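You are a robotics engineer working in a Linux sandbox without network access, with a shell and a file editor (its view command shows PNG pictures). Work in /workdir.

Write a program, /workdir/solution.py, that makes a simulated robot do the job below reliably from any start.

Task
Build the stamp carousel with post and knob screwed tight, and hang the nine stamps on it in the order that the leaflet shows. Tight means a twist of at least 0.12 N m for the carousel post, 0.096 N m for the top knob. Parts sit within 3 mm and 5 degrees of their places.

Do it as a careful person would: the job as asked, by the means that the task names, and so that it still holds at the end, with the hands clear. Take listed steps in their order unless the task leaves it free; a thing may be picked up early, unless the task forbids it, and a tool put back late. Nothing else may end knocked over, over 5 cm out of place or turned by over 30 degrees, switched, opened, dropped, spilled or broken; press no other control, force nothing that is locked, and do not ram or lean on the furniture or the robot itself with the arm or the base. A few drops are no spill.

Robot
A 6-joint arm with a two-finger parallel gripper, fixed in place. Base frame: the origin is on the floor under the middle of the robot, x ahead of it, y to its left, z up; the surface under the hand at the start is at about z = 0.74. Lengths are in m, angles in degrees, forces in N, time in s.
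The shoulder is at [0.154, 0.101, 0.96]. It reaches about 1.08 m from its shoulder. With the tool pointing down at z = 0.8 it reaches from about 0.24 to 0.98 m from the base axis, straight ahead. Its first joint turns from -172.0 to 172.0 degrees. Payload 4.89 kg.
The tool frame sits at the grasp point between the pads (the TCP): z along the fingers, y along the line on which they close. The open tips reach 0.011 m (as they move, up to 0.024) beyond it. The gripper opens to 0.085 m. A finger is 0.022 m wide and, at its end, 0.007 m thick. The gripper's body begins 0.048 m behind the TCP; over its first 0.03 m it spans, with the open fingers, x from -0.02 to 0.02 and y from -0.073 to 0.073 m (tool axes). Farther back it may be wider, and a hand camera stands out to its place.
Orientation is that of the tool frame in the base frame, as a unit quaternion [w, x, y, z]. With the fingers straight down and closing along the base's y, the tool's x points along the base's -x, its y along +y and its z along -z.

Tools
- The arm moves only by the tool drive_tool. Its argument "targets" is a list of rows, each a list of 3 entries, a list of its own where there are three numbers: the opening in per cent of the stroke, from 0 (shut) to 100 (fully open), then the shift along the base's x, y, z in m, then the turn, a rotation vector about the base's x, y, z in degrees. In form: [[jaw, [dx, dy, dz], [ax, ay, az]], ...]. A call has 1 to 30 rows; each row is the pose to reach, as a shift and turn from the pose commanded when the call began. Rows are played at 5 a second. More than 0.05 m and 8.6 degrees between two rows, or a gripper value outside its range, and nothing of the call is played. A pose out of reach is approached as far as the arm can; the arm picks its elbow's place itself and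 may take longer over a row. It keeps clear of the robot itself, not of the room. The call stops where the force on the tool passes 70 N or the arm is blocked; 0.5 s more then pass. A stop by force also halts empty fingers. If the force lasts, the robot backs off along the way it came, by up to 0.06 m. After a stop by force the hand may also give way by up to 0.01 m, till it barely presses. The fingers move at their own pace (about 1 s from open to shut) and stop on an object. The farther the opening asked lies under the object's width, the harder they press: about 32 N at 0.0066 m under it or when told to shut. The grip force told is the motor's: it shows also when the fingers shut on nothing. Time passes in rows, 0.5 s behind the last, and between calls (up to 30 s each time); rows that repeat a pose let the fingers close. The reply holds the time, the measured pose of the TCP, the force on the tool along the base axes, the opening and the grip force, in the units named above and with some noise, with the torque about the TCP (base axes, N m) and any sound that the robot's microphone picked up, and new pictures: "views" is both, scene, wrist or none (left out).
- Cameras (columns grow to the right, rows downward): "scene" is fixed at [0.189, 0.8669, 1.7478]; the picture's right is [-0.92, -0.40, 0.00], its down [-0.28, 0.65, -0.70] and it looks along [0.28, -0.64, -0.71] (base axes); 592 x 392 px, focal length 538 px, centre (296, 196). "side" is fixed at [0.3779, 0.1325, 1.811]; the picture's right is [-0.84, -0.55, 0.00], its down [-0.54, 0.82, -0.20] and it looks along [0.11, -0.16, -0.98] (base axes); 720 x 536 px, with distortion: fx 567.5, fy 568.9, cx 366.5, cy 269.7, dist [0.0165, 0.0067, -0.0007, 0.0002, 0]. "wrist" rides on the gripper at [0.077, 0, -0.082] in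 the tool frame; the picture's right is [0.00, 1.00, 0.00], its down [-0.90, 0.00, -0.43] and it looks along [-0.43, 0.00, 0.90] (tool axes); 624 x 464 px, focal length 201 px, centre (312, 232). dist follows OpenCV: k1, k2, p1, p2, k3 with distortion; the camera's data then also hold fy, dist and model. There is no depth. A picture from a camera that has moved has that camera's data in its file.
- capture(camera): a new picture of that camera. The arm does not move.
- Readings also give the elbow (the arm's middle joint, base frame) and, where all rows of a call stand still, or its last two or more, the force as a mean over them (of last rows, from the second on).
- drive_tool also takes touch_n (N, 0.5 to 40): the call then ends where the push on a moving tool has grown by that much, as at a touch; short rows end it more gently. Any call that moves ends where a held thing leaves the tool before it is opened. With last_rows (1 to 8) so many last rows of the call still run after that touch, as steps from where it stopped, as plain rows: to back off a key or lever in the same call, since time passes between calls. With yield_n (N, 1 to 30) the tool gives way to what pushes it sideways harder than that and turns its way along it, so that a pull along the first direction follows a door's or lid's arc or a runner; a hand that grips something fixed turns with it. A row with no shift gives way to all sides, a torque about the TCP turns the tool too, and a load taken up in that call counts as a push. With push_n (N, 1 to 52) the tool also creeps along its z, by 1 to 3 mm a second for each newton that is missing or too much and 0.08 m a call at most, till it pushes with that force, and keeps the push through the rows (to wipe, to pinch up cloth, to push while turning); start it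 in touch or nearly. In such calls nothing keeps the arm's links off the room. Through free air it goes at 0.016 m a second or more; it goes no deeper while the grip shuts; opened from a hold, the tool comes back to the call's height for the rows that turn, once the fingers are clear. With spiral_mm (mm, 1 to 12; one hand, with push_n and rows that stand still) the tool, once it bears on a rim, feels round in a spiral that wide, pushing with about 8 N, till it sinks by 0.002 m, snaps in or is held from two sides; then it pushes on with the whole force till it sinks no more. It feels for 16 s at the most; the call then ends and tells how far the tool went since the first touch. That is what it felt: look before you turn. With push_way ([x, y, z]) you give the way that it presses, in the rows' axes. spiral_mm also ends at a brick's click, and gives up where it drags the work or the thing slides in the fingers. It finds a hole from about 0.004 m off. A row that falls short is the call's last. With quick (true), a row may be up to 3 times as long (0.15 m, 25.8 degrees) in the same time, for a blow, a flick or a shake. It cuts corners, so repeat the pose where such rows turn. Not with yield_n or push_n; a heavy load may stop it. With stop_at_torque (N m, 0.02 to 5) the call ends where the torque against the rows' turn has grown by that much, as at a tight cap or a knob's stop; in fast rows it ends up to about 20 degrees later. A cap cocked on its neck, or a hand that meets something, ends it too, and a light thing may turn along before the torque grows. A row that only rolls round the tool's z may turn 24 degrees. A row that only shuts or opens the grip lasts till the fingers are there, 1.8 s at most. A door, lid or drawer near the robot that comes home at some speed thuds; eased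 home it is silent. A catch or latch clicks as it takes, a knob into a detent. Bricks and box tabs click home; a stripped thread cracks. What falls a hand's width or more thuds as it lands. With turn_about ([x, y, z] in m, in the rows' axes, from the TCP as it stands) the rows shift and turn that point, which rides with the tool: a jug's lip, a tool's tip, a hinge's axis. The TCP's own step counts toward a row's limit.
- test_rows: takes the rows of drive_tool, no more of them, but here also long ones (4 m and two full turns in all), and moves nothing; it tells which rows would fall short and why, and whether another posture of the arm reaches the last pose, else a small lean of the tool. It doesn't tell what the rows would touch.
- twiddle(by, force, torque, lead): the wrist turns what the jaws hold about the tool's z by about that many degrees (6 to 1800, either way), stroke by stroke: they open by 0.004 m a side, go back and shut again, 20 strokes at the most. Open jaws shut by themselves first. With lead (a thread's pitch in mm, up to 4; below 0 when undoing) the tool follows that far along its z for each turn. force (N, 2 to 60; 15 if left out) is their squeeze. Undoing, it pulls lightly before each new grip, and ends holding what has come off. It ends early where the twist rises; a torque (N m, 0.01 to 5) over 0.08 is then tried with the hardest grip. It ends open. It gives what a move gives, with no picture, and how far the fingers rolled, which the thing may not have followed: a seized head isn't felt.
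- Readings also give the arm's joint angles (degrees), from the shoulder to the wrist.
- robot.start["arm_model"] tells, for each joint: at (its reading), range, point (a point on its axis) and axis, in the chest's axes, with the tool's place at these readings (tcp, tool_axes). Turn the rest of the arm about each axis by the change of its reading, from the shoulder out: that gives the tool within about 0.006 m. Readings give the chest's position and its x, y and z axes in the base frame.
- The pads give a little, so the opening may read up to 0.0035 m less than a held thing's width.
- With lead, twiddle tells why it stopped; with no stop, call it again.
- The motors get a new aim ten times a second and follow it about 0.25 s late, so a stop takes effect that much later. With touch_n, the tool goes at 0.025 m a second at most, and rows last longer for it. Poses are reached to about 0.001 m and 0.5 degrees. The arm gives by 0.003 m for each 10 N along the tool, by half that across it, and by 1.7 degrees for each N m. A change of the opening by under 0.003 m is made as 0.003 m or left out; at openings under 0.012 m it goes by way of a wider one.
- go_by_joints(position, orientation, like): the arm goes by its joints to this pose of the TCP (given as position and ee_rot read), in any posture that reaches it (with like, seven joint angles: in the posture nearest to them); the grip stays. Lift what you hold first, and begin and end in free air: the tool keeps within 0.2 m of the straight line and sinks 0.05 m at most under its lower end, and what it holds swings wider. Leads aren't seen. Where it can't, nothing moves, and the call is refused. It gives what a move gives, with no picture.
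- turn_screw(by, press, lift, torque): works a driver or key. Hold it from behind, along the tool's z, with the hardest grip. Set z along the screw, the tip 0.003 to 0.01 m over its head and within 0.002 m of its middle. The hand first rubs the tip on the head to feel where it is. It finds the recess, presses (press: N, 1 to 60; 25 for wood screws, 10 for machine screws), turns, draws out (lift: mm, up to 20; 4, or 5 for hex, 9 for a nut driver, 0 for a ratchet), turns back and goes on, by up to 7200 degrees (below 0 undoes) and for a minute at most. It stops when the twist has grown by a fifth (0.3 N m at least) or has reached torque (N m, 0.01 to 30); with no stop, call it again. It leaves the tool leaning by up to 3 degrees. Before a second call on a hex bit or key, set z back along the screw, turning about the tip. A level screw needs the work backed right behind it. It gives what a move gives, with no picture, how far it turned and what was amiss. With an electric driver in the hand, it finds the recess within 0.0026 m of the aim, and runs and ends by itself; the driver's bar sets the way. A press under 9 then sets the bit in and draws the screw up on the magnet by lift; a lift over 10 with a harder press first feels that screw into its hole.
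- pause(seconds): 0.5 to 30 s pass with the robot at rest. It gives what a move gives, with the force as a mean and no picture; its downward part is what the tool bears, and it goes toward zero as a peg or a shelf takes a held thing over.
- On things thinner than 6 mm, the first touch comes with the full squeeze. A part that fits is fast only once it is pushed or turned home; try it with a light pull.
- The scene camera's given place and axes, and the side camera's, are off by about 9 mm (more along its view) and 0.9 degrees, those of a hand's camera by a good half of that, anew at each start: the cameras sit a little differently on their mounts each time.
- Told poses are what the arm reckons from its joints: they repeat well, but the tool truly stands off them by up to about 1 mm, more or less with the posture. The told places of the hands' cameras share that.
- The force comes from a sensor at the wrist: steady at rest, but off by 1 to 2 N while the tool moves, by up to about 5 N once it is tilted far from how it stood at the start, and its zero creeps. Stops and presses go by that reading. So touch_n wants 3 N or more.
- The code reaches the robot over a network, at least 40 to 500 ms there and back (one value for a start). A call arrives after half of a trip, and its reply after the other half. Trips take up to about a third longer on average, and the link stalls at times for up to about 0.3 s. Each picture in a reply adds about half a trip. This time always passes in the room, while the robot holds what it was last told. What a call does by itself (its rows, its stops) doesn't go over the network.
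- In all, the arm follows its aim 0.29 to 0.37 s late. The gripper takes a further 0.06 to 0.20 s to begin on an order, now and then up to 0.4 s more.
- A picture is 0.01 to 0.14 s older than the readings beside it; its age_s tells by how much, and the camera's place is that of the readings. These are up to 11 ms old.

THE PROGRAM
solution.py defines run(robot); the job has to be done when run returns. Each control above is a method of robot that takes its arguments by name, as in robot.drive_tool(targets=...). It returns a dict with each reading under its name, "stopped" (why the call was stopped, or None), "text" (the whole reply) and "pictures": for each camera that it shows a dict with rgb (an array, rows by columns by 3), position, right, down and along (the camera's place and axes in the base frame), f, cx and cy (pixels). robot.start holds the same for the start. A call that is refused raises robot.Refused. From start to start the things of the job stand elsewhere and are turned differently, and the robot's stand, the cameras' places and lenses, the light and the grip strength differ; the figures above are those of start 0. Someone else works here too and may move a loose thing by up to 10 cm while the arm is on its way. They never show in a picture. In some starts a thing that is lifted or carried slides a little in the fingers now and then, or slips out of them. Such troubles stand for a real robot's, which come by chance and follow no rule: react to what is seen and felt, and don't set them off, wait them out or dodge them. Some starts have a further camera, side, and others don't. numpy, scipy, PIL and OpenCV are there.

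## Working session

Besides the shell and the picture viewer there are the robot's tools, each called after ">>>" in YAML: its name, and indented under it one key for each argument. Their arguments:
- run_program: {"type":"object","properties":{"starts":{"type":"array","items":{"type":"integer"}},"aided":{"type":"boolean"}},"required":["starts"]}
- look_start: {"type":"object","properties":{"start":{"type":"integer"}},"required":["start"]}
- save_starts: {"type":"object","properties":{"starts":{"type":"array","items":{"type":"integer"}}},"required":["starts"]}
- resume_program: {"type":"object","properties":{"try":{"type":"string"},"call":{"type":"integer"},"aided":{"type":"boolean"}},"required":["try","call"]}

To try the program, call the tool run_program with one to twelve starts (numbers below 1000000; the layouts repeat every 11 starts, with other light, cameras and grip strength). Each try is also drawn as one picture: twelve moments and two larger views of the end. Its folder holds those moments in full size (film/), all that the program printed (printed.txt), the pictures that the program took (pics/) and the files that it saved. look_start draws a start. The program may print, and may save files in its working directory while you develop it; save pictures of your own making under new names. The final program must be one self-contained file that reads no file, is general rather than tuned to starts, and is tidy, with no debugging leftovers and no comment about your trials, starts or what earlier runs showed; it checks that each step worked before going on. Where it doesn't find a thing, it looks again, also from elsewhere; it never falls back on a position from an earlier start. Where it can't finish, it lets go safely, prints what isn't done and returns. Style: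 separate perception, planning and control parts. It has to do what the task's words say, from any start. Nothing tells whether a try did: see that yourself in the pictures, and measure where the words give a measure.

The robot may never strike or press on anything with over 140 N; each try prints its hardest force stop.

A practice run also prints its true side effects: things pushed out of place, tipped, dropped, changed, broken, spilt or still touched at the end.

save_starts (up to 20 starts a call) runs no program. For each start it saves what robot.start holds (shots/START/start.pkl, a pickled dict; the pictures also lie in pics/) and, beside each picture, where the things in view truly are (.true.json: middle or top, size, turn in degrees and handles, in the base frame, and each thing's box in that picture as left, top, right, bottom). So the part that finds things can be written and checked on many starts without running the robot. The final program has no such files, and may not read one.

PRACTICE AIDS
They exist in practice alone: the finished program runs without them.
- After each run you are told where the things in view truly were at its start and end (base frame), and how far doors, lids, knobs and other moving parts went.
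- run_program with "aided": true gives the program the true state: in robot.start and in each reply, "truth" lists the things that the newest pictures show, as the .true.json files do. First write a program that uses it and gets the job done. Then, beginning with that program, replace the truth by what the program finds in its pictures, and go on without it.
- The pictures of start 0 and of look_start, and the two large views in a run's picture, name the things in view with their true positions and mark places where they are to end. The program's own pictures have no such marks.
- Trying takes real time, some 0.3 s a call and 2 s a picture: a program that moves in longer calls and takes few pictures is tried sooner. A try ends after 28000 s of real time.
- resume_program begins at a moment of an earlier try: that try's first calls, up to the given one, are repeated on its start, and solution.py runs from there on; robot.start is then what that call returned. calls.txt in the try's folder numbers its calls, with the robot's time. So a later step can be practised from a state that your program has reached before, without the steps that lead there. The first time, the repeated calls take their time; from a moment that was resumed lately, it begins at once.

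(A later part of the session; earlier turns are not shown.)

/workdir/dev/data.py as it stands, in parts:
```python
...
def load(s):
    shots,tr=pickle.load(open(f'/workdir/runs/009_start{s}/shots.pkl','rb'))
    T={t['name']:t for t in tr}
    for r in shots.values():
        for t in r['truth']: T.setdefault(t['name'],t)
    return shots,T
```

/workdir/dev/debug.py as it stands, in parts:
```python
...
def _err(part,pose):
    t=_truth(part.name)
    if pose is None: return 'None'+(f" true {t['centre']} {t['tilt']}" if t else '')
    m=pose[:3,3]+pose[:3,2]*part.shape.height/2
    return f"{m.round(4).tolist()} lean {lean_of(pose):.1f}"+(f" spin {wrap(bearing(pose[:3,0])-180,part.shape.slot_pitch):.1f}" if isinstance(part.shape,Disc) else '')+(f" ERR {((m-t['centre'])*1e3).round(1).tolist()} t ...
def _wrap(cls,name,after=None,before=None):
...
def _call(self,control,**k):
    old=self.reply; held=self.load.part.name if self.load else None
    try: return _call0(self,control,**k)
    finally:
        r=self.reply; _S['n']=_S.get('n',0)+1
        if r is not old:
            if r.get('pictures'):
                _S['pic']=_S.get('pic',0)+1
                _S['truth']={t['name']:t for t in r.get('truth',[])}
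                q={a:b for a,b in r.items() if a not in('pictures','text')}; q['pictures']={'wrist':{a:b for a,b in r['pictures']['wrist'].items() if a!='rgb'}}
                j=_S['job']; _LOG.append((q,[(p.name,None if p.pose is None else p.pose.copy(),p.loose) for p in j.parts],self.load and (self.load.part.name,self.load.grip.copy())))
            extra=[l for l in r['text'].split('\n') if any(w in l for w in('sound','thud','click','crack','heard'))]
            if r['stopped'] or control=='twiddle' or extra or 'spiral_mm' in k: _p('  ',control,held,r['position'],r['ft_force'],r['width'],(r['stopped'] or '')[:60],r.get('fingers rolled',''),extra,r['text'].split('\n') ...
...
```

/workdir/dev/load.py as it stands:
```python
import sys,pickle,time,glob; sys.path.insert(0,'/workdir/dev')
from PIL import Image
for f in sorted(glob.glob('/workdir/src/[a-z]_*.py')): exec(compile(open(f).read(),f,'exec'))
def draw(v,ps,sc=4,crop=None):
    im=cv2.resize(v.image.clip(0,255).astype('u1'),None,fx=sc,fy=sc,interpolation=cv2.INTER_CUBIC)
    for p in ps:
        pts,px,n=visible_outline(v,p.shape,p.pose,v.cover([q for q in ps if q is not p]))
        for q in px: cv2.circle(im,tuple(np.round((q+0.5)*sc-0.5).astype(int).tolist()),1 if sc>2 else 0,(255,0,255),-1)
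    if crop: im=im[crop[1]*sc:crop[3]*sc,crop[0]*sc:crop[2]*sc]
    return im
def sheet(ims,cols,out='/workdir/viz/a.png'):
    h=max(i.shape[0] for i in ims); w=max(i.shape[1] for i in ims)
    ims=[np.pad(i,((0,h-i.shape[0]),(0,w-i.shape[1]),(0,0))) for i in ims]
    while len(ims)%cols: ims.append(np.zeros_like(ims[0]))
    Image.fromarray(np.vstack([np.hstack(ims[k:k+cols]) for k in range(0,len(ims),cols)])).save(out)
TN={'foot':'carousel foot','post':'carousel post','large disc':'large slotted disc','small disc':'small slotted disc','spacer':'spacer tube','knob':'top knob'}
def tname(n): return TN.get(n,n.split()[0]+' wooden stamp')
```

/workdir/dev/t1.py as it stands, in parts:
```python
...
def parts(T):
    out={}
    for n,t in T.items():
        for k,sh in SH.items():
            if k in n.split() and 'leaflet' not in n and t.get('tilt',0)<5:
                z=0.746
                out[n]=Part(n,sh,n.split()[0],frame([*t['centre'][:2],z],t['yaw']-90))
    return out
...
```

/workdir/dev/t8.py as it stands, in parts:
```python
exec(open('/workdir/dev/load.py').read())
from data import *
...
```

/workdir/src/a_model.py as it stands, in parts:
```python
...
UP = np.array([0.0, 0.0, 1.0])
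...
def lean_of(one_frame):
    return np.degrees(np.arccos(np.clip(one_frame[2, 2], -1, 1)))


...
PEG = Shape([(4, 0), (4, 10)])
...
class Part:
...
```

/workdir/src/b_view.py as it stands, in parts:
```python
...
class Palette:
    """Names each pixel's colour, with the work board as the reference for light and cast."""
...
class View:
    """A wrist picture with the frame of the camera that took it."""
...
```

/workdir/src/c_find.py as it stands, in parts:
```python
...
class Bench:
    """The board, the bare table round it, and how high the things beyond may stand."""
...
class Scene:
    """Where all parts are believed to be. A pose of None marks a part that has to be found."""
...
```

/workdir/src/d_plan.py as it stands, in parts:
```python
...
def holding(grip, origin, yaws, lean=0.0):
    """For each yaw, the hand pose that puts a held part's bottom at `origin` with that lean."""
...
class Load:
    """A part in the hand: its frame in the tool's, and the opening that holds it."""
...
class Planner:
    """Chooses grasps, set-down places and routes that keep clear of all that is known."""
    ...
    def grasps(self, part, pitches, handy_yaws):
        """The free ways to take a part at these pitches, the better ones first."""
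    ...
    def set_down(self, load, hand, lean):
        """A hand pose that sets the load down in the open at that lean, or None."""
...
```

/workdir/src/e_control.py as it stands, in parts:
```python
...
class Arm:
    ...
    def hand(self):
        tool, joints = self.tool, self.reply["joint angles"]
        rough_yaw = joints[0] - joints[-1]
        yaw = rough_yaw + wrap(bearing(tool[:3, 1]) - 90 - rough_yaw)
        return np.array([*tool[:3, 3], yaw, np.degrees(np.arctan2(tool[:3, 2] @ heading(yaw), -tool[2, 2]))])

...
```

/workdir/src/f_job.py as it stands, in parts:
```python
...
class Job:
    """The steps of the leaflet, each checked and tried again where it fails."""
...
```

```bash
cd /workdir && grep -n "" runs/012_start0/log.txt | sed -n '18,125p' | cut -c1-200
```

```text
18:  36.7 c18 p9 == post
19:  65.1 c20 p10  search post 1 1.27 [0.6801, -0.1201, 0.8346] lean 0.0 ERR [-11.9, -7.1, -0.4] tilt 0 yaw -90.0
20:  79.8 c27 p10 RECOVER <run_path>.Trouble: the fingers did not close on it ['mount_post', 'fetch', 'take']
21:  79.8 c27 p10 LOOK_ROUND []
22:  96.6 c34 p13  search post 1 1.71 [0.6917, -0.1134, 0.8346] lean 0.0 ERR [-0.3, -0.4, -0.4] tilt 0 yaw -91.0
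23: 107.2 c39 p13  took post [0.692, -0.113, 0.898, 0.0, 0.0] off [-0.1, -0.0, 0.1] 0.0101 [0.2, 0.4, 0.4]
24: 112.4 c41 p14  grip post 1.74 d [0.6, -0.8, 1.2] th -0.3 w 0.0101 [0.5959, 0.0014, 0.8816] lean 0.3 ERR [-1.1, -0.6, -1.4] tilt 0 yaw -91.0
25: 118.2 c45 p14    drive_tool post [0.5967, 0.0026, 0.9249] [-0.3, 0.2, 0.1] 0.0101 stopped in row 6: the force on the tool changed by as much a  [] 
26: 118.2 c45 p14  seated [-0.6, -0.1, -1.0] [0.597, 0.003, 0.925, -0.114, -0.458]
27: 180.0 c46 p14    twiddle None [0.5969, 0.002, 0.9207] [0.1, 0.1, -0.2] 0.016  1070.0 [] 
28: 228.5 c47 p14    twiddle None [0.5973, 0.0042, 0.9196] [-0.2, 0.3, -0.4] 0.016 it turns too hard, or the strokes slip, at about 0.13 N m 440.0 [] 
29: 232.8 c50 p15  measure post 1.32 [0.3, -0.1, -1.7] [0.5966, 0.0016, 0.8549] lean 0.0 ERR [-0.4, -0.4, -2.1] tilt 0 yaw -75.0
30: 258.6 c62 p15    drive_tool None [0.5968, 0.01, 0.8284] [0.7, -0.4, 0.7] 0.0218 stopped in row 18: the torque grew by the amount asked; the   [] 
31: 264.2 c67 p15  wrench 0.066 [0.597, 0.01, 0.828, -91.538, 38.151]
32: 278.1 c76 p15    drive_tool None [0.5953, 0.0094, 0.8282] [1.1, -0.7, -0.5] 0.0215 stopped in row 7: the torque grew by the amount asked; the c  [] 
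33: 283.8 c81 p15  wrench 0.180 [0.595, 0.009, 0.828, -79.737, 37.942]
34: 287.4 c83 p15 == large disc
35: 291.8 c85 p16  search red stamp 1 1.66 [0.5723, -0.1276, 0.759] lean 91.6 ERR [15.3, -19.6, -21.0] tilt 0 yaw 58.0
36: 291.8 c85 p16  search teal stamp 1 1.74 [0.4984, -0.0788, 0.7801] lean 0.0 ERR [-0.6, -0.8, 0.1] tilt 0 yaw -98.0
37: 302.5 c90 p16  took teal stamp [0.498, -0.079, 0.819, -75.0, 0.0] off [0.2, -0.0, 0.8] 0.025 [-0.2, 0.2, 0.5]
38: 302.5 c90 p16  set_down teal stamp 0
39: 306.9 c92 p17  grip teal stamp 1.81 d [0.6, -0.4, -0.1] th -0.7 w 0.025 [0.4659, -0.1136, 0.8047] lean 0.8 ERR [-0.1, 0.4, -0.3] tilt 1 yaw -84.0
40: 310.7 c94 p17    drive_tool teal stamp [0.4676, -0.1146, 0.8194] [-0.3, 0.2, 1.1] 0.025 stopped in row 8: the force on the tool changed by as much a  [] 
41: 315.2 c97 p18  search teal stamp 1 1.75 [0.4671, -0.1137, 0.7801] lean 0.0 ERR [0.1, -0.7, 0.1] tilt 0 yaw -83.0
42: 319.1 c99 p19  search red stamp 1 1.68 [0.5564, -0.1084, 0.7801] lean 0.0 ERR [-0.6, -0.4, 0.1] tilt 0 yaw 58.0
43: 322.4 c101 p20  search red stamp 1 1.65 [0.5565, -0.1085, 0.7801] lean 0.0 ERR [-0.5, -0.5, 0.1] tilt 0 yaw 58.0
44: 322.4 c101 p20  search red stamp 2 1.66 [0.5564, -0.1084, 0.7801] lean 0.0 ERR [-0.6, -0.4, 0.1] tilt 0 yaw 58.0
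45: 333.1 c106 p20  took red stamp [0.556, -0.108, 0.819, -45.0, 0.0] off [-0.0, -0.4, 0.3] 0.025 [-0.2, 0.5, -0.1]
46: 333.1 c106 p20  set_down red stamp 0
47: 338.0 c108 p21  grip red stamp 1.82 d [-0.1, 0.1, 0.1] th -0.1 w 0.025 [0.5117, -0.1883, 0.805] lean 0.2 ERR [-0.3, -0.3, -1.0] tilt 1 yaw 44.0
48: 341.8 c110 p21    drive_tool red stamp [0.512, -0.1885, 0.8187] [-0.3, 0.2, 0.1] 0.0246 stopped in row 9: the force on the tool changed by as much a  [] 
49: 346.3 c113 p22  search red stamp 1 1.92 [0.5116, -0.1881, 0.7801] lean 0.0 ERR [-0.4, -0.1, 0.1] tilt 0 yaw 43.0
50: 352.4 c115 p23  search spacer 1 0.89 [0.6325, 0.1984, 0.7806] lean 0.0 ERR [-79.5, 106.4, -0.4] tilt 0 yaw -90.0
51: 352.4 c115 p23  search large disc 1 1.90 [0.6312, 0.2017, 0.7556] lean 0.0 spin 0.0 ERR [-1.8, -0.3, -0.4] tilt 0 yaw -90.0
52: 364.8 c121 p23  took large disc [0.633, 0.195, 0.776, -75.0, -32.0] off [-0.3, -0.4, 0.3] 0.0289 [-1.4, -0.3, 2.0]
53: 372.7 c124 p24  grip large disc 1.77 d [1.2, -1.0, -0.3] th 0.2 w 0.0289 [0.5947, 0.0008, 0.9742] lean 0.4 spin 0.1 ERR [-0.3, -1.2, 0.2] tilt 0 yaw -18.0
54: 383.8 c128 p24    drive_tool large disc [0.6045, 0.002, 0.8581] [-0.6, 1.9, -1.5] 0.0289 stopped in row 15: the force on the tool changed by as much   [] 
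55: 383.8 c128 p24  seated [0.3, -0.2, 1.2] [0.604, 0.002, 0.858, -2.786, -31.58]
56: 388.3 c131 p25  measure large disc 1.84 [0.2, 0.3, 1.0] [0.5965, 0.0019, 0.8386] lean 0.0 spin 0.3 ERR [-0.5, -1.1, 0.6] tilt 0 yaw -18.0
57: 388.3 c131 p25 == blue stamp
58: 393.5 c133 p26  search orange stamp 1 1.69 [0.5182, 0.1276, 0.759] lean 91.6 ERR [21.2, 11.6, -21.0] tilt 0 yaw 59.0
59: 393.5 c133 p26  search blue stamp 1 1.56 [0.4373, 0.0636, 0.7801] lean 0.0 ERR [-2.7, -0.4, 0.1] tilt 0 yaw -36.0
60: 403.9 c138 p26  took blue stamp [0.437, 0.064, 0.819, 0.0, 0.0] off [0.2, -0.1, 0.5] 0.0246 [0.2, 0.6, -0.1]
61: 411.3 c141 p27  grip blue stamp 1.77 d [-2.2, -0.4, -0.4] th -0.7 w 0.0246 [0.5626, 0.1029, 0.8306] lean 0.8 ERR [-0.4, -0.1, -0.4] tilt 0 yaw -107.0
62: 425.9 c149 p28  measure large disc 1.71 [0.3, -0.1, 1.1] [0.5966, 0.0016, 0.8387] lean 0.0 spin 1.4 ERR [-0.4, -0.4, 0.7] tilt 0 yaw -17.0
63: 425.9 c149 p28  measure blue stamp 1.93 [0.6, -0.9, -2.0] [0.5737, 0.0668, 0.8166] lean 0.0 ERR [-0.3, -1.2, -2.4] tilt 1 yaw -106.0
64: 425.9 c149 p28 == green stamp
65: 430.0 c151 p29  search green stamp 1 1.64 [0.4932, 0.2812, 0.7801] lean 0.0 ERR [-0.8, -0.8, 0.1] tilt 0 yaw -44.0
66: 440.2 c156 p29  took green stamp [0.493, 0.281, 0.819, -75.0, 0.0] off [0.2, 0.4, 0.5] 0.0246 [-0.4, 0.5, 0.0]
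67: 447.6 c159 p30  grip green stamp 1.83 d [0.6, 0.7, 0.3] th -0.5 w 0.0246 [0.6837, 0.0673, 0.8303] lean 0.7 ERR [-0.3, -0.7, -0.7] tilt 0 yaw -111.0
68: 459.8 c165 p31  measure large disc 1.85 [0.2, -0.2, 1.4] [0.5965, 0.0014, 0.839] lean 0.0 spin 2.0 ERR [-0.5, -0.6, 1.0] tilt 0 yaw -16.0
69: 459.8 c165 p31  measure green stamp 1.68 [0.2, -0.5, -0.3] [0.6517, 0.0442, 0.8183] lean 0.0 ERR [-1.3, -0.8, -0.7] tilt 3 yaw -111.0
70: 459.8 c165 p31 == yellow stamp
71: 465.7 c167 p32  search yellow stamp 1 1.60 [0.7024, -0.3983, 0.7518] lean 91.6 ERR [-0.6, -0.3, -1.2] tilt 92 yaw 177.0
72: 474.2 c170 p32  took yellow stamp [0.701, -0.422, 0.766, -92.352, 0.0] off [0.3, 0.2, 0.6] 0.025 [0.0, 0.2, 0.3]
73: 474.2 c170 p32  set_down yellow stamp 91.5920406456951
74: 484.8 c173 p33  grip yellow stamp 1.51 d [0.8, -0.1, -0.2] th -0.2 w 0.025 [0.6457, 0.202, 0.7846] lean 91.1 ERR [-0.3, -0.0, -0.4] tilt 91 yaw 179.0
75: 488.7 c175 p33    drive_tool yellow stamp [0.6471, 0.1771, 0.7721] [0.2, 0.3, 1.1] 0.025 stopped in row 9: the force on the tool changed by as much a  [] 
76: 493.4 c178 p34  search yellow stamp 1 1.64 [0.6465, 0.2014, 0.7584] lean 91.3 ERR [-0.5, -0.6, -0.6] tilt 91 yaw 179.0
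77: 497.1 c180 p35  search yellow stamp 1 1.62 [0.6466, 0.2012, 0.7585] lean 91.9 ERR [-0.4, -0.8, -0.5] tilt 91 yaw 179.0
78: 508.4 c185 p35  took yellow stamp [0.647, 0.177, 0.772, -90.299, 0.0] off [0.1, -0.1, -0.0] 0.0246 [-0.3, 0.3, 0.5]
79: 508.4 c185 p35  set_down yellow stamp 91.86885553048815
80: 512.1 c187 p36  grip yellow stamp 1.53 d [0.4, -0.4, 0.0] th -0.4 w 0.0246 [0.6458, 0.2017, 0.7841] lean 91.7 ERR [-1.2, -0.3, -0.9] tilt 91 yaw 180.0
81: 516.0 c189 p36    drive_tool yellow stamp [0.6471, 0.177, 0.7722] [-0.4, 0.4, 0.6] 0.0246 stopped in row 9: the force on the tool changed by as much a  [] 
82: 520.7 c192 p37  search yellow stamp 1 1.67 [0.6459, 0.2017, 0.7587] lean 91.8 ERR [-1.1, -0.3, -0.3] tilt 91 yaw 180.0
83: 524.5 c194 p38  search yellow stamp 1 1.62 [0.646, 0.2016, 0.7588] lean 91.7 ERR [-1.0, -0.4, -0.2] tilt 91 yaw 180.0
84: 535.9 c199 p38  took yellow stamp [0.646, 0.178, 0.773, -89.856, 0.0] off [-1.0, 0.4, 0.3] 0.0246 [0.0, -0.3, 0.3]
85: 535.9 c199 p38  set_down yellow stamp 91.69278456514465
86: 540.2 c201 p39  grip yellow stamp 1.55 d [-0.1, -0.7, 0.5] th 0.1 w 0.0246 [0.6461, 0.2009, 0.7835] lean 91.7 ERR [-0.9, -0.1, -0.5] tilt 91 yaw -180.0
87: 544.0 c203 p39    drive_tool yellow stamp [0.6469, 0.1782, 0.7728] [0.6, 0.2, 0.1] 0.0246 stopped in row 9: the force on the tool changed by as much a  [] 
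88: 548.7 c206 p40  search yellow stamp 1 1.61 [0.6454, 0.2019, 0.7586] lean 91.8 ERR [-0.6, -0.1, -0.4] tilt 91 yaw -180.0
89: 552.5 c208 p41  search yellow stamp 1 1.68 [0.6453, 0.2016, 0.7585] lean 91.9 ERR [-0.7, -0.4, -0.5] tilt 91 yaw -180.0
90: 564.0 c213 p41  took yellow stamp [0.646, 0.178, 0.772, -89.364, 0.0] off [-0.2, 0.4, 0.0] 0.0246 [0.1, 0.3, 0.4]
91: 564.0 c213 p41  set_down yellow stamp 91.90955049682286
92: 568.2 c215 p42  grip yellow stamp 1.49 d [-0.1, -0.2, -0.1] th -0.7 w 0.0246 [0.6466, 0.2015, 0.7835] lean 90.8 ERR [-0.4, -0.5, -1.5] tilt 91 yaw 179.0
93: 572.1 c217 p42    drive_tool yellow stamp [0.6471, 0.1781, 0.7719] [0.3, 0.4, 0.9] 0.0246 stopped in row 9: the force on the tool changed by as much a  [] 
94: 576.9 c220 p43  search yellow stamp 1 1.60 [0.646, 0.2018, 0.7581] lean 91.3 ERR [-1.0, -0.2, -0.9] tilt 91 yaw 179.0
95: 580.7 c222 p44  search yellow stamp 1 1.63 [0.6464, 0.2016, 0.7585] lean 91.3 ERR [-0.6, -0.4, -0.5] tilt 91 yaw 179.0
96: 592.0 c227 p44  took yellow stamp [0.646, 0.178, 0.772, -90.452, 0.0] off [-0.0, 0.3, 0.6] 0.0246 [0.3, 0.3, 0.7]
97: 592.0 c227 p44  set_down yellow stamp 91.27266203107462
98: 595.7 c229 p45  grip yellow stamp 1.55 d [0.3, -0.2, 0.4] th -0.0 w 0.0246 [0.6463, 0.2017, 0.7839] lean 91.2 ERR [-0.7, -0.3, -1.1] tilt 91 yaw 179.0
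99: 599.7 c231 p45    drive_tool yellow stamp [0.6467, 0.1777, 0.7728] [0.5, -0.2, 0.1] 0.0246 stopped in row 10: the force on the tool changed by as much   [] 
100: 604.4 c234 p46  search yellow stamp 1 1.55 [0.6461, 0.2019, 0.7585] lean 91.7 ERR [-0.9, -0.1, -0.5] tilt 91 yaw 179.0
101: 604.4 c234 p46 RECOVER <run_path>.Trouble: it could not be stood up ['hang', 'fetch']
102: 604.4 c234 p46 LOOK_ROUND []
103: 618.3 c240 p49  measure large disc 1.87 [-0.2, -0.3, 1.5] [0.5961, 0.0013, 0.8391] lean 0.0 spin 1.9 ERR [-0.9, -0.7, 1.1] tilt 0 yaw -16.0
104: 624.2 c242 p50  search yellow stamp 1 1.73 [0.646, 0.2017, 0.7584] lean 91.0 ERR [-1.0, -0.3, -0.6] tilt 91 yaw 179.0
105: 635.2 c247 p50  took yellow stamp [0.646, 0.178, 0.773, 89.523, 0.0] off [0.3, -0.2, -0.2] 0.0246 [0.4, 0.0, 0.6]
106: 635.2 c247 p50  set_down yellow stamp 90.95314749550423
107: 639.0 c249 p51  grip yellow stamp 1.84 d [-0.5, 0.2, 0.9] th -0.5 w 0.0246 [0.6461, 0.2022, 0.7841] lean 91.4 ERR [-0.9, 0.2, -1.9] tilt 91 yaw 179.0
108: 642.9 c251 p51    drive_tool yellow stamp [0.6467, 0.1767, 0.7723] [0.1, -0.2, 0.6] 0.0246 stopped in row 9: the force on the tool changed by as much a  [] 
109: 647.6 c254 p52  search yellow stamp 1 1.68 [0.6454, 0.2009, 0.7583] lean 90.9 ERR [-0.6, -0.1, -0.7] tilt 91 yaw 179.0
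110: 651.1 c256 p53  search yellow stamp 1 1.69 [0.6458, 0.2009, 0.7584] lean 91.3 ERR [-0.2, -0.1, -0.6] tilt 91 yaw 179.0
111: 661.0 c260 p53  took yellow stamp [0.646, 0.177, 0.772, 89.796, 0.0] off [0.5, 0.3, -0.1] 0.0246 [0.3, -0.2, 0.4]
112: 661.0 c260 p53  set_down yellow stamp 91.31363050989206
113: 664.7 c262 p54  grip yellow stamp 1.89 d [-0.1, 0.2, 0.5] th 0.0 w 0.0246 [0.6459, 0.2013, 0.7831] lean 91.1 ERR [-0.1, -0.7, -0.9] tilt 91 yaw 179.0
114: 668.7 c264 p54    drive_tool yellow stamp [0.647, 0.1775, 0.7721] [0.2, 0.2, 0.8] 0.0246 stopped in row 10: the force on the tool changed by as much   [] 
115: 673.4 c267 p55  search yellow stamp 1 1.75 [0.646, 0.2013, 0.7583] lean 91.0 ERR [-1.0, -0.7, -0.7] tilt 91 yaw 180.0
116: 676.5 c269 p56  search yellow stamp 1 1.67 [0.6456, 0.2015, 0.7583] lean 91.1 ERR [-1.4, -0.5, -0.7] tilt 91 yaw 180.0
117: 685.0 c272 p56  took yellow stamp [0.646, 0.178, 0.772, 90.18, 0.0] off [0.3, -0.1, -0.7] 0.0246 [0.3, 0.2, 0.5]
118: 685.0 c272 p56  set_down yellow stamp 91.10519009616925
119: 688.8 c274 p57  grip yellow stamp 1.84 d [-0.5, 0.3, 1.0] th -0.5 w 0.0246 [0.6458, 0.202, 0.7838] lean 91.4 ERR [-1.2, 0.0, -1.2] tilt 91 yaw 179.0
120: 692.8 c276 p57    drive_tool yellow stamp [0.6472, 0.177, 0.7716] [0.4, -0.2, 0.5] 0.0246 stopped in row 10: the force on the tool changed by as much   [] 
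121: 697.5 c279 p58  search yellow stamp 1 1.71 [0.6467, 0.2008, 0.7585] lean 91.4 ERR [-0.3, -0.2, -0.5] tilt 92 yaw 179.0
122: 701.0 c281 p59  search yellow stamp 1 1.76 [0.6467, 0.2007, 0.7584] lean 91.4 ERR [-0.3, -0.3, -0.6] tilt 92 yaw 179.0
123: 708.0 c283 p59  took yellow stamp [0.647, 0.177, 0.772, 89.723, 0.0] off [0.3, -0.4, 0.3] 0.0246 [0.4, -0.2, 0.3]
124: 708.0 c283 p59  set_down yellow stamp 91.38439217984542
125: 711.7 c285 p60  grip yellow stamp 1.88 d [0.0, 0.2, 0.4] th -0.2 w 0.0246 [0.6461, 0.2019, 0.7836] lean 91.4 ERR [-0.9, -0.1, -1.4] tilt 91 yaw 180.0
```

View /workdir/runs/012_start0/film.png

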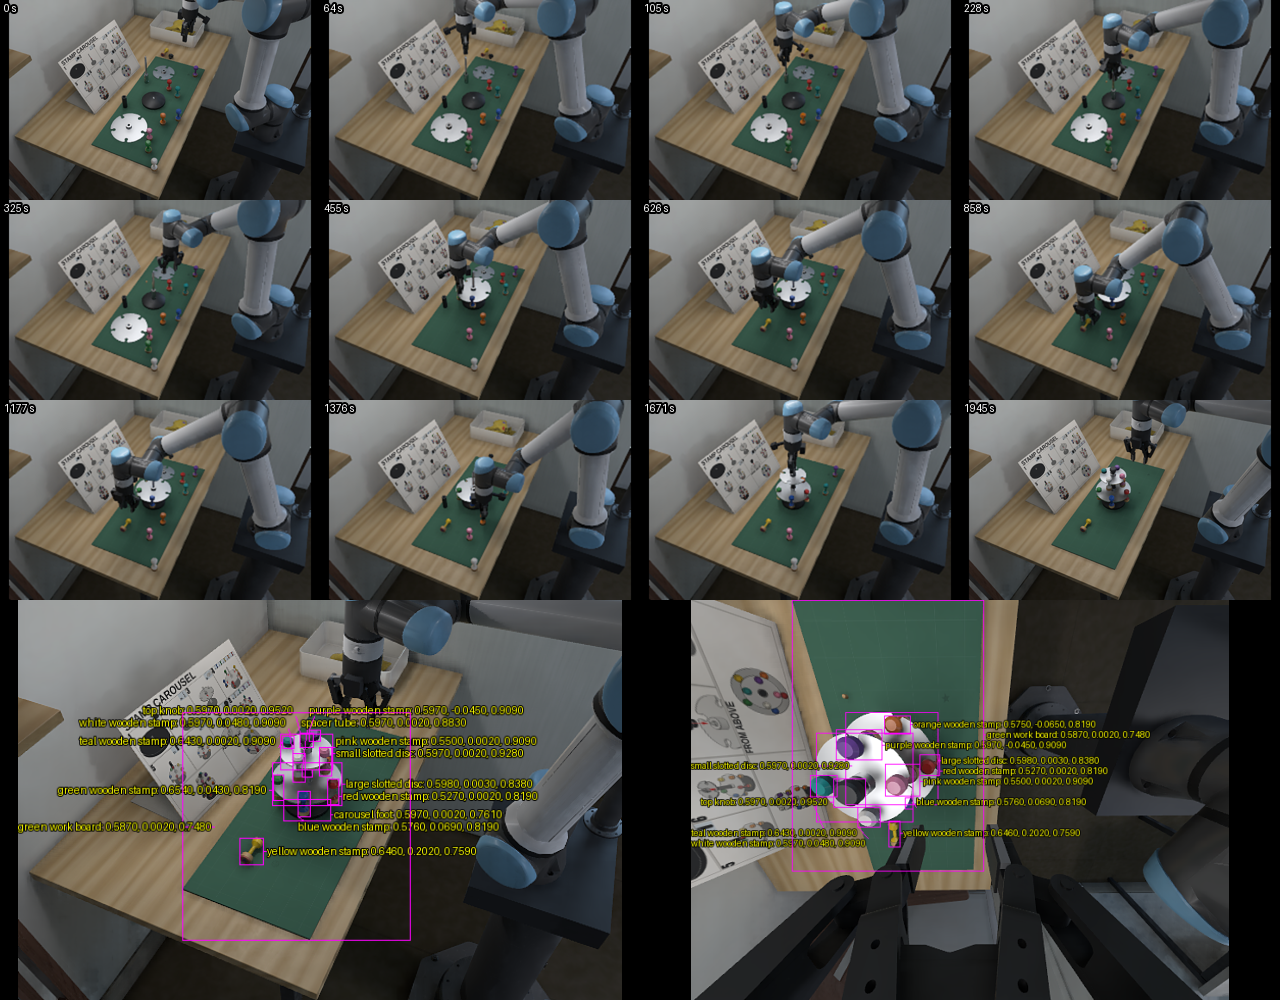

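```bash
cd /workdir && grep -n "== orange" runs/012_start0/log.txt; sed -n '/== orange/,$p' runs/012_start0/log.txt | cut -c1-190; grep -c slow runs/012_start0/log.txt
```

```text
269:1360.4 c606 p139 == orange stamp
1360.4 c606 p139 == orange stamp
1364.6 c608 p140  search orange stamp 1 1.81 [0.4961, 0.1156, 0.7801] lean 0.0 ERR [-0.9, -0.4, 0.1] tilt 0 yaw 59.0
1368.4 c610 p141  search spacer 1 0.70 [0.5595, 0.0546, 0.7806] lean 0.0 ERR [-152.5, -37.4, -0.4] tilt 0 yaw -90.0
1368.4 c610 p141  search orange stamp 1 1.57 [0.4964, 0.1156, 0.7801] lean 0.0 ERR [-0.6, -0.4, 0.1] tilt 0 yaw 59.0
1368.4 c610 p141  search orange stamp 2 1.69 [0.4962, 0.1156, 0.7801] lean 0.0 ERR [-0.8, -0.4, 0.1] tilt 0 yaw 59.0
1375.6 c612 p141  took orange stamp [0.496, 0.116, 0.819, 30.0, 0.0] off [0.6, -0.1, -0.3] 0.025 [0.2, 0.1, 0.6]
1381.6 c614 p142  grip orange stamp 1.67 d [1.0, 0.4, 0.1] th -0.6 w 0.025 [0.5649, -0.103, 0.8297] lean 0.5 ERR [-0.1, -1.0, -0.3] tilt 1 yaw 103.0
1393.3 c620 p143  measure large disc 1.86 [0.2, -0.3, 0.6] [0.5965, 0.0013, 0.8382] lean 0.0 spin -0.4 ERR [-0.5, -0.7, 0.2] tilt 0 yaw -18.0
1393.3 c620 p143  measure orange stamp 1.64 [0.4, 0.0, -1.7] [0.5746, -0.0647, 0.8169] lean 0.0 ERR [-0.4, 0.3, -2.1] tilt 1 yaw 103.0
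1393.3 c620 p143 == red stamp
1397.1 c622 p144  search teal stamp 1 1.42 [0.4676, -0.1098, 0.7801] lean 180.0 ERR [0.6, 3.2, 0.1] tilt 0 yaw -83.0
1397.1 c622 p144  search red stamp 1 1.88 [0.5115, -0.1882, 0.7801] lean 0.0 ERR [-0.5, -0.2, 0.1] tilt 0 yaw 43.0
1403.8 c624 p144  took red stamp [0.512, -0.188, 0.819, 75.0, 0.0] off [-0.1, -0.0, 0.4] 0.0246 [0.8, 0.5, 0.8]
1411.3 c627 p145  grip red stamp 1.85 d [0.5, -0.6, -0.0] th -0.7 w 0.0246 [0.4875, 0.0018, 0.8302] lean 0.4 ERR [-0.5, -0.2, -0.8] tilt 0 yaw -32.0
1425.7 c635 p146  measure large disc 1.89 [-0.0, -0.0, 1.0] [0.5963, 0.0016, 0.8386] lean 0.0 spin -0.1 ERR [-0.7, -0.4, 0.6] tilt 0 yaw -18.0
1425.7 c635 p146  measure red stamp 1.38 [0.6, -0.0, -1.6] [0.5269, 0.0017, 0.817] lean 0.0 ERR [-0.1, -0.3, -2.0] tilt 1 yaw -33.0
1425.7 c635 p146 == spacer
1434.7 c638 p147  search spacer 1 1.79 [0.7106, 0.0911, 0.7806] lean 0.0 ERR [-1.4, -0.9, -0.4] tilt 0 yaw -90.0
1444.8 c642 p147  took spacer [0.709, 0.087, 0.811, -120.0, -20.0] off [0.5, 0.0, 0.4] 0.0226 [0.2, -0.9, 1.5]
1444.8 c642 p147  set_down spacer 0
1450.0 c644 p148  grip spacer 1.82 d [-0.0, -0.3, 1.6] th -0.4 w 0.0226 [0.5714, 0.1717, 0.8035] lean 0.5 ERR [-0.6, -0.3, -1.5] tilt 0 yaw -90.0
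1453.9 c646 p148    drive_tool spacer [0.5692, 0.1672, 0.8112] [-0.2, -0.5, 1.2] 0.0226 stopped in row 9: the force on the tool changed by as much a  [] 
1458.4 c649 p149  search spacer 1 1.55 [0.5718, 0.1723, 0.7806] lean 0.0 ERR [-0.2, -0.7, -0.4] tilt 0 yaw -89.0
1462.0 c651 p150  search spacer 1 1.85 [0.5715, 0.172, 0.7806] lean 0.0 ERR [-0.5, -1.0, -0.4] tilt 0 yaw -89.0
1472.5 c656 p150  took spacer [0.571, 0.172, 0.812, -120.0, 0.0] off [0.1, -0.1, -0.0] 0.0226 [0.6, 0.2, 0.3]
1480.6 c659 p151  grip spacer 1.96 d [-0.4, -0.3, 1.1] th -0.1 w 0.0226 [0.5958, 0.0017, 0.9978] lean 0.2 ERR [-1.2, -1.3, -2.2] tilt 0 yaw -74.0
1486.8 c663 p151    drive_tool spacer [0.5971, 0.0015, 1.0024] [0.0, 0.4, 0.7] 0.0226 stopped in row 8: the force on the tool changed by as much a  [] 
1487.7 c664 p152  grip spacer 1.88 d [-0.0, 0.0, 0.3] th -0.4 w 0.0226 [0.5967, 0.0011, 0.9697] lean 0.3 ERR [-0.3, -0.9, -2.3] tilt 0 yaw -74.0
1500.5 c665 p152    drive_tool spacer [0.5974, 0.0014, 0.9217] [-1.8, -0.6, 0.8] 0.0226   [] chest axes: [[1.0, 0.0, 0.0001], [0.0, 1.0, 0.0], [-0.0001, 0.0, 1.0]]
1502.0 c666 p152    drive_tool spacer [0.597, 0.0011, 0.9133] [0.3, 0.5, 0.8] 0.0226 stopped in row 4: the force on the tool changed by as much a  [] 
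1502.0 c666 p152  seated [0.3, -1.0, -2.0] [0.597, 0.001, 0.913, -105.205, -0.413]
1506.5 c669 p153  measure spacer 1.94 [0.3, -0.1, -1.4] [0.5966, 0.0015, 0.8812] lean 0.0 ERR [-0.4, -0.5, -1.8] tilt 0 yaw -74.0
1506.5 c669 p153 == small disc
1510.7 c671 p154  search small disc 1 1.88 [0.6365, -0.2236, 0.7556] lean 0.0 spin 0.0 ERR [-0.5, -0.6, -0.4] tilt 0 yaw -90.0
1519.9 c675 p154  took small disc [0.636, -0.224, 0.774, -105.0, 0.0] off [-0.5, 0.3, 0.5] 0.0289 [0.2, 0.5, 0.7]
1528.2 c678 p155  grip small disc 1.38 d [1.6, -1.0, -0.1] th -0.2 w 0.0289 [0.5946, 0.0015, 0.9741] lean 0.3 spin -0.3 ERR [-0.4, -0.5, 0.1] tilt 0 yaw 0.0
1535.2 c682 p155    drive_tool small disc [0.5985, 0.0023, 0.9464] [-0.1, 0.4, 1.0] 0.0289 stopped in row 12: the force on the tool changed by as much   [] 
1535.2 c682 p155  seated [0.6, 0.1, 0.7] [0.598, 0.002, 0.946, -14.818, 0.114]
1539.7 c685 p156  measure small disc 1.46 [0.3, 0.1, 1.5] [0.5966, 0.0018, 0.9291] lean 0.0 spin 0.3 ERR [-0.4, -0.2, 1.1] tilt 0 yaw 0.0
1539.7 c685 p156 == knob
1544.6 c687 p157  search knob 1 1.80 [0.6535, -0.3714, 0.7524] lean 66.5 ERR [0.5, -0.4, -0.6] tilt 66 yaw -159.0
1549.9 c689 p158  search knob 1 1.91 [0.6533, -0.3716, 0.7526] lean 65.6 ERR [0.3, -0.6, -0.4] tilt 66 yaw -159.0
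1549.9 c689 p158  search knob 2 1.86 [0.6533, -0.3715, 0.7524] lean 66.2 ERR [0.3, -0.5, -0.6] tilt 66 yaw -159.0
1562.7 c695 p158  took knob [0.655, -0.384, 0.767, -84.26, -33.089] off [0.3, -0.4, -0.3] 0.0293 [-0.5, 0.4, 2.0]
1562.7 c695 p158  set_down knob 0
1569.9 c698 p159  grip knob 1.95 d [-0.1, -0.1, 1.3] th -0.6 w 0.0293 [0.646, -0.3241, 0.7823] lean 0.6 ERR [-1.0, -1.1, -0.7] tilt 0 yaw -177.0
1573.7 c700 p159    drive_tool knob [0.6505, -0.3162, 0.7764] [1.5, 0.8, 1.1] 0.0293 stopped in row 9: the force on the tool changed by as much a  [] 
1578.4 c703 p160  search knob 1 1.97 [0.6468, -0.322, 0.7586] lean 0.0 ERR [-0.2, -0.0, -0.4] tilt 0 yaw -177.0
1582.5 c705 p161  search knob 1 1.80 [0.6469, -0.3221, 0.7586] lean 0.0 ERR [-0.1, -0.1, -0.4] tilt 0 yaw -177.0
1593.1 c710 p161  took knob [0.647, -0.322, 0.777, -120.0, 0.0] off [0.1, -0.1, -0.2] 0.0293 [0.7, 0.4, 0.3]
1601.5 c713 p162  grip knob 1.66 d [-0.1, -0.2, 0.4] th -0.9 w 0.0293 [0.5966, 0.001, 0.9761] lean 1.2 ERR [-0.4, -1.0, -0.9] tilt 0 yaw -162.0
1606.0 c716 p162    drive_tool knob [0.5965, 0.0012, 0.9767] [-0.3, 0.0, 0.7] 0.0293 stopped in row 5: the force on the tool changed by as much a  [] 
1606.0 c716 p162  seated [0.1, -0.1, 0.3] [0.596, 0.001, 0.977, -105.206, -1.077]
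1671.4 c717 p162    twiddle None [0.5973, 0.002, 0.9753] [0.0, -0.1, 0.3] 0.0441  960.0 [] 
1734.1 c718 p162    twiddle None [0.5965, 0.0021, 0.9745] [0.2, 0.3, 0.2] 0.0433  900.0 [] 
1770.6 c719 p162    twiddle None [0.5961, 0.0026, 0.975] [0.1, 0.6, -0.1] 0.0445 the twist at the wrist rose to the torque asked for 288.0 [] 
1774.9 c722 p163  measure knob 0.92 [0.0, -0.1, 1.0] [0.5964, 0.0016, 0.9521] lean 0.0 ERR [-0.6, -0.4, 0.1] tilt 0 yaw -162.0
1778.8 c724 p164  measure large disc 1.80 [0.1, -0.0, 1.2] [0.5965, 0.0016, 0.8388] lean 0.0 spin -8.2 ERR [-1.5, -1.4, 0.8] tilt 0 yaw -18.0
1778.8 c724 p164  measure small disc 1.51 [0.3, 0.1, 1.5] [0.5966, 0.0018, 0.9291] lean 0.0 spin 0.3 ERR [-0.4, -0.2, 1.1] tilt 0 yaw 0.0
1778.8 c724 p164 == white stamp
1783.6 c726 p165  search white stamp 1 1.77 [0.434, 0.3494, 0.7801] lean 0.0 ERR [-1.0, -0.6, 0.1] tilt 0 yaw -32.0
1794.0 c731 p165  took white stamp [0.434, 0.349, 0.819, 0.0, 0.0] off [-0.1, 0.0, 0.6] 0.0246 [0.0, 0.3, 0.6]
1801.1 c734 p166  grip white stamp 0.96 d [-1.2, 0.2, -0.1] th -0.4 w 0.0246 [0.5965, 0.0855, 0.9205] lean 0.2 ERR [-0.5, -0.5, -0.5] tilt 1 yaw -121.0
1815.7 c742 p167  measure large disc 1.71 [0.2, 0.1, 1.0] [0.5966, 0.0017, 0.8386] lean 0.0 spin 2.3 ERR [-1.4, -1.3, 0.6] tilt 0 yaw -18.0
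1815.7 c742 p167  measure small disc 1.56 [0.2, 0.0, 0.8] [0.5965, 0.0017, 0.9284] lean 0.0 spin 1.2 ERR [-0.5, -0.3, 0.4] tilt 0 yaw 1.0
1815.7 c742 p167  measure white stamp 0.93 [0.4, -0.1, -1.2] [0.5958, 0.0475, 0.9075] lean 0.0 ERR [-0.2, -0.5, -1.5] tilt 0 yaw -122.0
1815.7 c742 p167 == teal stamp
1821.4 c744 p168  search teal stamp 1 1.78 [0.4674, -0.1137, 0.7801] lean 0.0 ERR [-0.6, -0.7, 0.1] tilt 0 yaw -83.0
1825.8 c746 p169  search teal stamp 1 1.69 [0.4673, -0.1136, 0.7801] lean 0.0 ERR [-0.7, -0.6, 0.1] tilt 0 yaw -83.0
1825.8 c746 p169  search teal stamp 2 1.75 [0.4674, -0.1137, 0.7801] lean 0.0 ERR [-0.6, -0.7, 0.1] tilt 0 yaw -83.0
1836.5 c751 p169  took teal stamp [0.467, -0.114, 0.819, -60.0, 0.0] off [-0.4, 0.5, 0.8] 0.025 [0.3, 0.4, 0.6]
1844.7 c754 p170  grip teal stamp 1.70 d [0.2, -0.7, 1.4] th 0.1 w 0.025 [0.6808, 0.0029, 0.9187] lean 0.5 ERR [-0.2, -0.1, -2.3] tilt 1 yaw -23.0
1859.2 c762 p171  measure large disc 1.32 [0.1, -0.0, -0.7] [0.5964, 0.0017, 0.8369] lean 0.0 spin -5.2 ERR [-1.6, -1.3, -1.1] tilt 0 yaw -18.0
1859.2 c762 p171  measure small disc 1.76 [0.3, 0.1, 1.2] [0.5967, 0.0017, 0.9288] lean 0.0 spin 0.9 ERR [-0.3, -0.3, 0.8] tilt 0 yaw 1.0
1859.2 c762 p171  measure teal stamp 1.95 [0.6, 0.1, -1.4] [0.6429, 0.0024, 0.9072] lean 0.0 ERR [-0.1, -0.6, -1.8] tilt 1 yaw -23.0
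1859.2 c762 p171 == purple stamp
1864.6 c764 p172  search purple stamp 1 1.44 [0.4669, -0.2704, 0.7801] lean 0.0 ERR [-0.1, -0.4, 0.1] tilt 0 yaw -5.0
1872.4 c767 p172  took purple stamp [0.467, -0.27, 0.819, 0.0, 0.0] off [0.2, -0.2, 1.0] 0.025 [-0.1, 0.7, 0.4]
1879.5 c770 p173  grip purple stamp 1.88 d [-0.5, 0.2, -0.1] th -0.8 w 0.025 [0.5974, -0.085, 0.9207] lean 0.8 ERR [-0.6, 0.0, -0.3] tilt 1 yaw -95.0
1892.5 c777 p174  measure large disc 1.00 [0.1, 0.0, 0.6] [0.5964, 0.0017, 0.8382] lean 0.0 spin 2.3 ERR [-1.6, -1.3, 0.2] tilt 0 yaw -18.0
1892.5 c777 p174  measure small disc 1.80 [0.2, 0.0, 1.2] [0.5965, 0.0017, 0.9288] lean 0.0 spin -0.2 ERR [-0.5, -0.3, 0.8] tilt 0 yaw 0.0
1892.5 c777 p174  measure purple stamp 1.95 [0.1, -0.2, -1.1] [0.5962, -0.0445, 0.9075] lean 0.0 ERR [-0.8, 0.5, -1.5] tilt 2 yaw -95.0
1892.5 c777 p174 == pink stamp
1897.9 c779 p175  search pink stamp 1 1.89 [0.5162, 0.2205, 0.7801] lean 0.0 ERR [-0.8, -0.5, 0.1] tilt 0 yaw 25.0
1908.2 c784 p175  took pink stamp [0.516, 0.22, 0.819, -90.0, 0.0] off [0.3, -0.3, 0.4] 0.025 [0.7, 0.6, 0.9]
1915.3 c787 p176  grip pink stamp 1.84 d [0.7, -0.5, 0.7] th -0.0 w 0.025 [0.5109, 0.0011, 0.9195] lean 0.4 ERR [-0.1, 0.1, -1.5] tilt 0 yaw 115.0
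1929.7 c795 p177  measure large disc 1.86 [0.1, -0.1, 1.5] [0.5964, 0.0015, 0.8391] lean 0.0 spin -3.7 ERR [-1.6, -1.5, 1.1] tilt 0 yaw -18.0
1929.7 c795 p177  measure small disc 1.35 [0.0, -0.1, 1.2] [0.5964, 0.0016, 0.9288] lean 0.0 spin 9.1 ERR [-0.6, -0.4, 0.8] tilt 0 yaw 0.0
1929.7 c795 p177  measure pink stamp 0.87 [-0.3, 1.6, -0.7] [0.5506, -0.0041, 0.9079] lean 0.0 ERR [0.6, -6.1, -1.1] tilt 3 yaw 115.0
1942.0 c800 p179  measure large disc 1.95 [0.4, -0.2, 1.4] [0.5967, 0.0015, 0.839] lean 0.0 spin -0.3 ERR [-1.3, -1.5, 1.0] tilt 0 yaw -18.0
1942.0 c800 p179  measure small disc 1.34 [0.4, -0.1, 1.0] [0.5967, 0.0016, 0.9286] lean 0.0 spin -5.0 ERR [-0.3, -0.4, 0.6] tilt 0 yaw 0.0
1945.0 c801 p179 END
0
```

```bash
cd /workdir && ls runs/012_start0/pics | head -5 && cat > dev/replay.py <<'EOF'
exec(open('/workdir/dev/load.py').read())
import os,json
class Run:
    def __init__(s,name):
        s.dir=glob.glob(f'/workdir/runs/{name}*')[0] if not os.path.isdir(f'/workdir/runs/{name}') else f'/workdir/runs/{name}'
        s.log,mount,col,bench,s.start=pickle.load(open(s.dir+'/log.pkl','rb'))
        s.files=sorted(f for f in glob.glob(s.dir+'/pics/*wrist*') if f.endswith(('.png','.jpg')))
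        s.files=s.files[len(s.files)-len(s.log):]
        class R: start=s.start; Refused=Exception
        j=s.job=Job(R); j.sight.mount=mount; j.sight.palette=Palette(col)
        if bench:
            b=Bench.__new__(Bench); b.__dict__.update(bench); s.bench=b
            s.at(len(s.log)); j.axis=j.foot.pose[:3,3].copy()
            j.scene=Scene(b,j.parts); j.planner=Planner(j.reach,b,j.parts,j.axis)
        s.P={p.name.replace(' stamp',''):p for p in j.parts}
    def view(s,p):
        q=dict(s.log[p-1][0]); q['pictures']={'wrist':dict(q['pictures']['wrist'],rgb=np.array(Image.open(s.files[p-1]).convert('RGB')))}
        return View(q,s.job.sight)
    def truth(s,p): return {t['name']:t for t in s.log[p-1][0].get('truth',[])}
    def at(s,p):
        j=s.job; q,parts,load=s.log[p-1]; j.arm.reply=q
        for name,pose,loose in parts:
            if name not in [x.name for x in j.parts]: j.parts.append(Part('peg',PEG,'wood'))
            x=[x for x in j.parts if x.name==name][0]; x.pose=None if pose is None else pose.copy(); x.loose=loose
        j.arm.load=None
        if load:
            x=[x for x in j.parts if x.name==load[0]][0]; j.arm.load=Load(x,load[1].copy(),x.shape.grips[0,2])
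        return j
    def err(s,p,part,pose):
        t=s.truth(p).get(tname(part.name))
        if pose is None: return 'None'
        m=pose[:3,3]+pose[:3,2]*part.shape.height/2
        return f"{m.round(4).tolist()} lean {lean_of(pose):.0f}"+(f" ERR {((m-t['centre'])*1e3).round(1).tolist()} tilt {t['tilt']}" if t else '')
EOF
cat > dev/a1.py <<'EOF'
exec(open('/workdir/dev/replay.py').read())
r=Run('012_start0'); j=r.at(36); j=r.at(35); y=r.P['yellow']; print(len(r.files),len(r.log),lean_of(y.pose),y.middle)
pl=j.planner
for pitches in ((-45.8,45.8),(-37.8,37.8)):
    gs=pl.grasps(y,pitches,[0])
    print(pitches,[g.hand.round(3).tolist() for g in gs])
    for g in gs[:4]: print('  ',pl.set_down(g.load,g.hand,0), holding(g.load.grip,UP,[0],0))
ims=[]
for p in (10,16,26,144):
    j=r.at(p); ims.append(draw(r.view(p),[q for q in j.parts if q.pose is not None],1))
sheet(ims,2)
import json
for s in range(20):
    t={x['name']:x for f in glob.glob(f'/workdir/shots/{s}/**/*.true.json',recursive=True) for x in (lambda d:d if isinstance(d,list) else d.get('things',d))(json.load(open(f)))}
    print(s,[ (t[n].get('yaw') or t[n].get('turn')) for n in('large slotted disc','small slotted disc','spacer tube','carousel foot') if n in t],end='; ')
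EOF
python3 dev/a1.py
```

```text
000_scene.json
000_scene.png
000_side.json
000_side.png
000_wrist.json
179 179 91.30841577658502 [0.64647494 0.20142723 0.75841453]
(-45.8, 45.8) [[0.646, 0.191, 0.771, 89.497, -45.8], [0.646, 0.191, 0.771, -90.503, 45.8]]
   None [[ 1.32138688e-02  1.11022302e-16  1.04427599e+00  0.00000000e+00
  -1.37108416e+02]]
   None [[-1.32138688e-02  0.00000000e+00  1.04427599e+00  0.00000000e+00
   1.37108416e+02]]
(-37.8, 37.8) [[0.646, 0.189, 0.772, 89.497, -37.8], [0.646, 0.189, 0.772, -90.503, 37.8]]
   None [[ 1.43184286e-02  0.00000000e+00  1.04686024e+00  0.00000000e+00
  -1.29108416e+02]]
   None [[-1.43184286e-02  1.11022302e-16  1.04686024e+00  0.00000000e+00
   1.29108416e+02]]
0 [-90.0, -90.0, -90.0, -90.0]; 1 [-90.0, -90.0, -90.0]; 2 [-90.0, -90.0, -80.0, -90.0]; 3 [-138.0, -12.0, -158.0, -90.0]; 4 [-90.0, -60.0, -42.0]; 5 [-90.0, 46.0, -139.0, -90.0]; 6 [-4.0, -90.0, -90.0, -90.0]; 7 [-71.0, -6.0, -171.0]; 8 [-90.0, -90.0, -90.0]; 9 [-90.0, 1.0, -90.0, -90.0]; 10 [-90.0, -6.0, -90.0]; 11 [-90.0, -90.0, -90.0, -90.0]; 12 [-90.0, -90.0, -90.0]; 13 [-90.0, -90.0, -80.0, -90.0]; 14 [-138.0, -12.0, -158.0]; 15 [-90.0, -60.0, -42.0]; 16 [-90.0, 46.0, -139.0, -90.0]; 17 [-4.0, -90.0, -90.0, -90.0]; 18 [-71.0, -6.0, -171.0]; 19 [-90.0, -90.0, -90.0, -90.0]; 
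```

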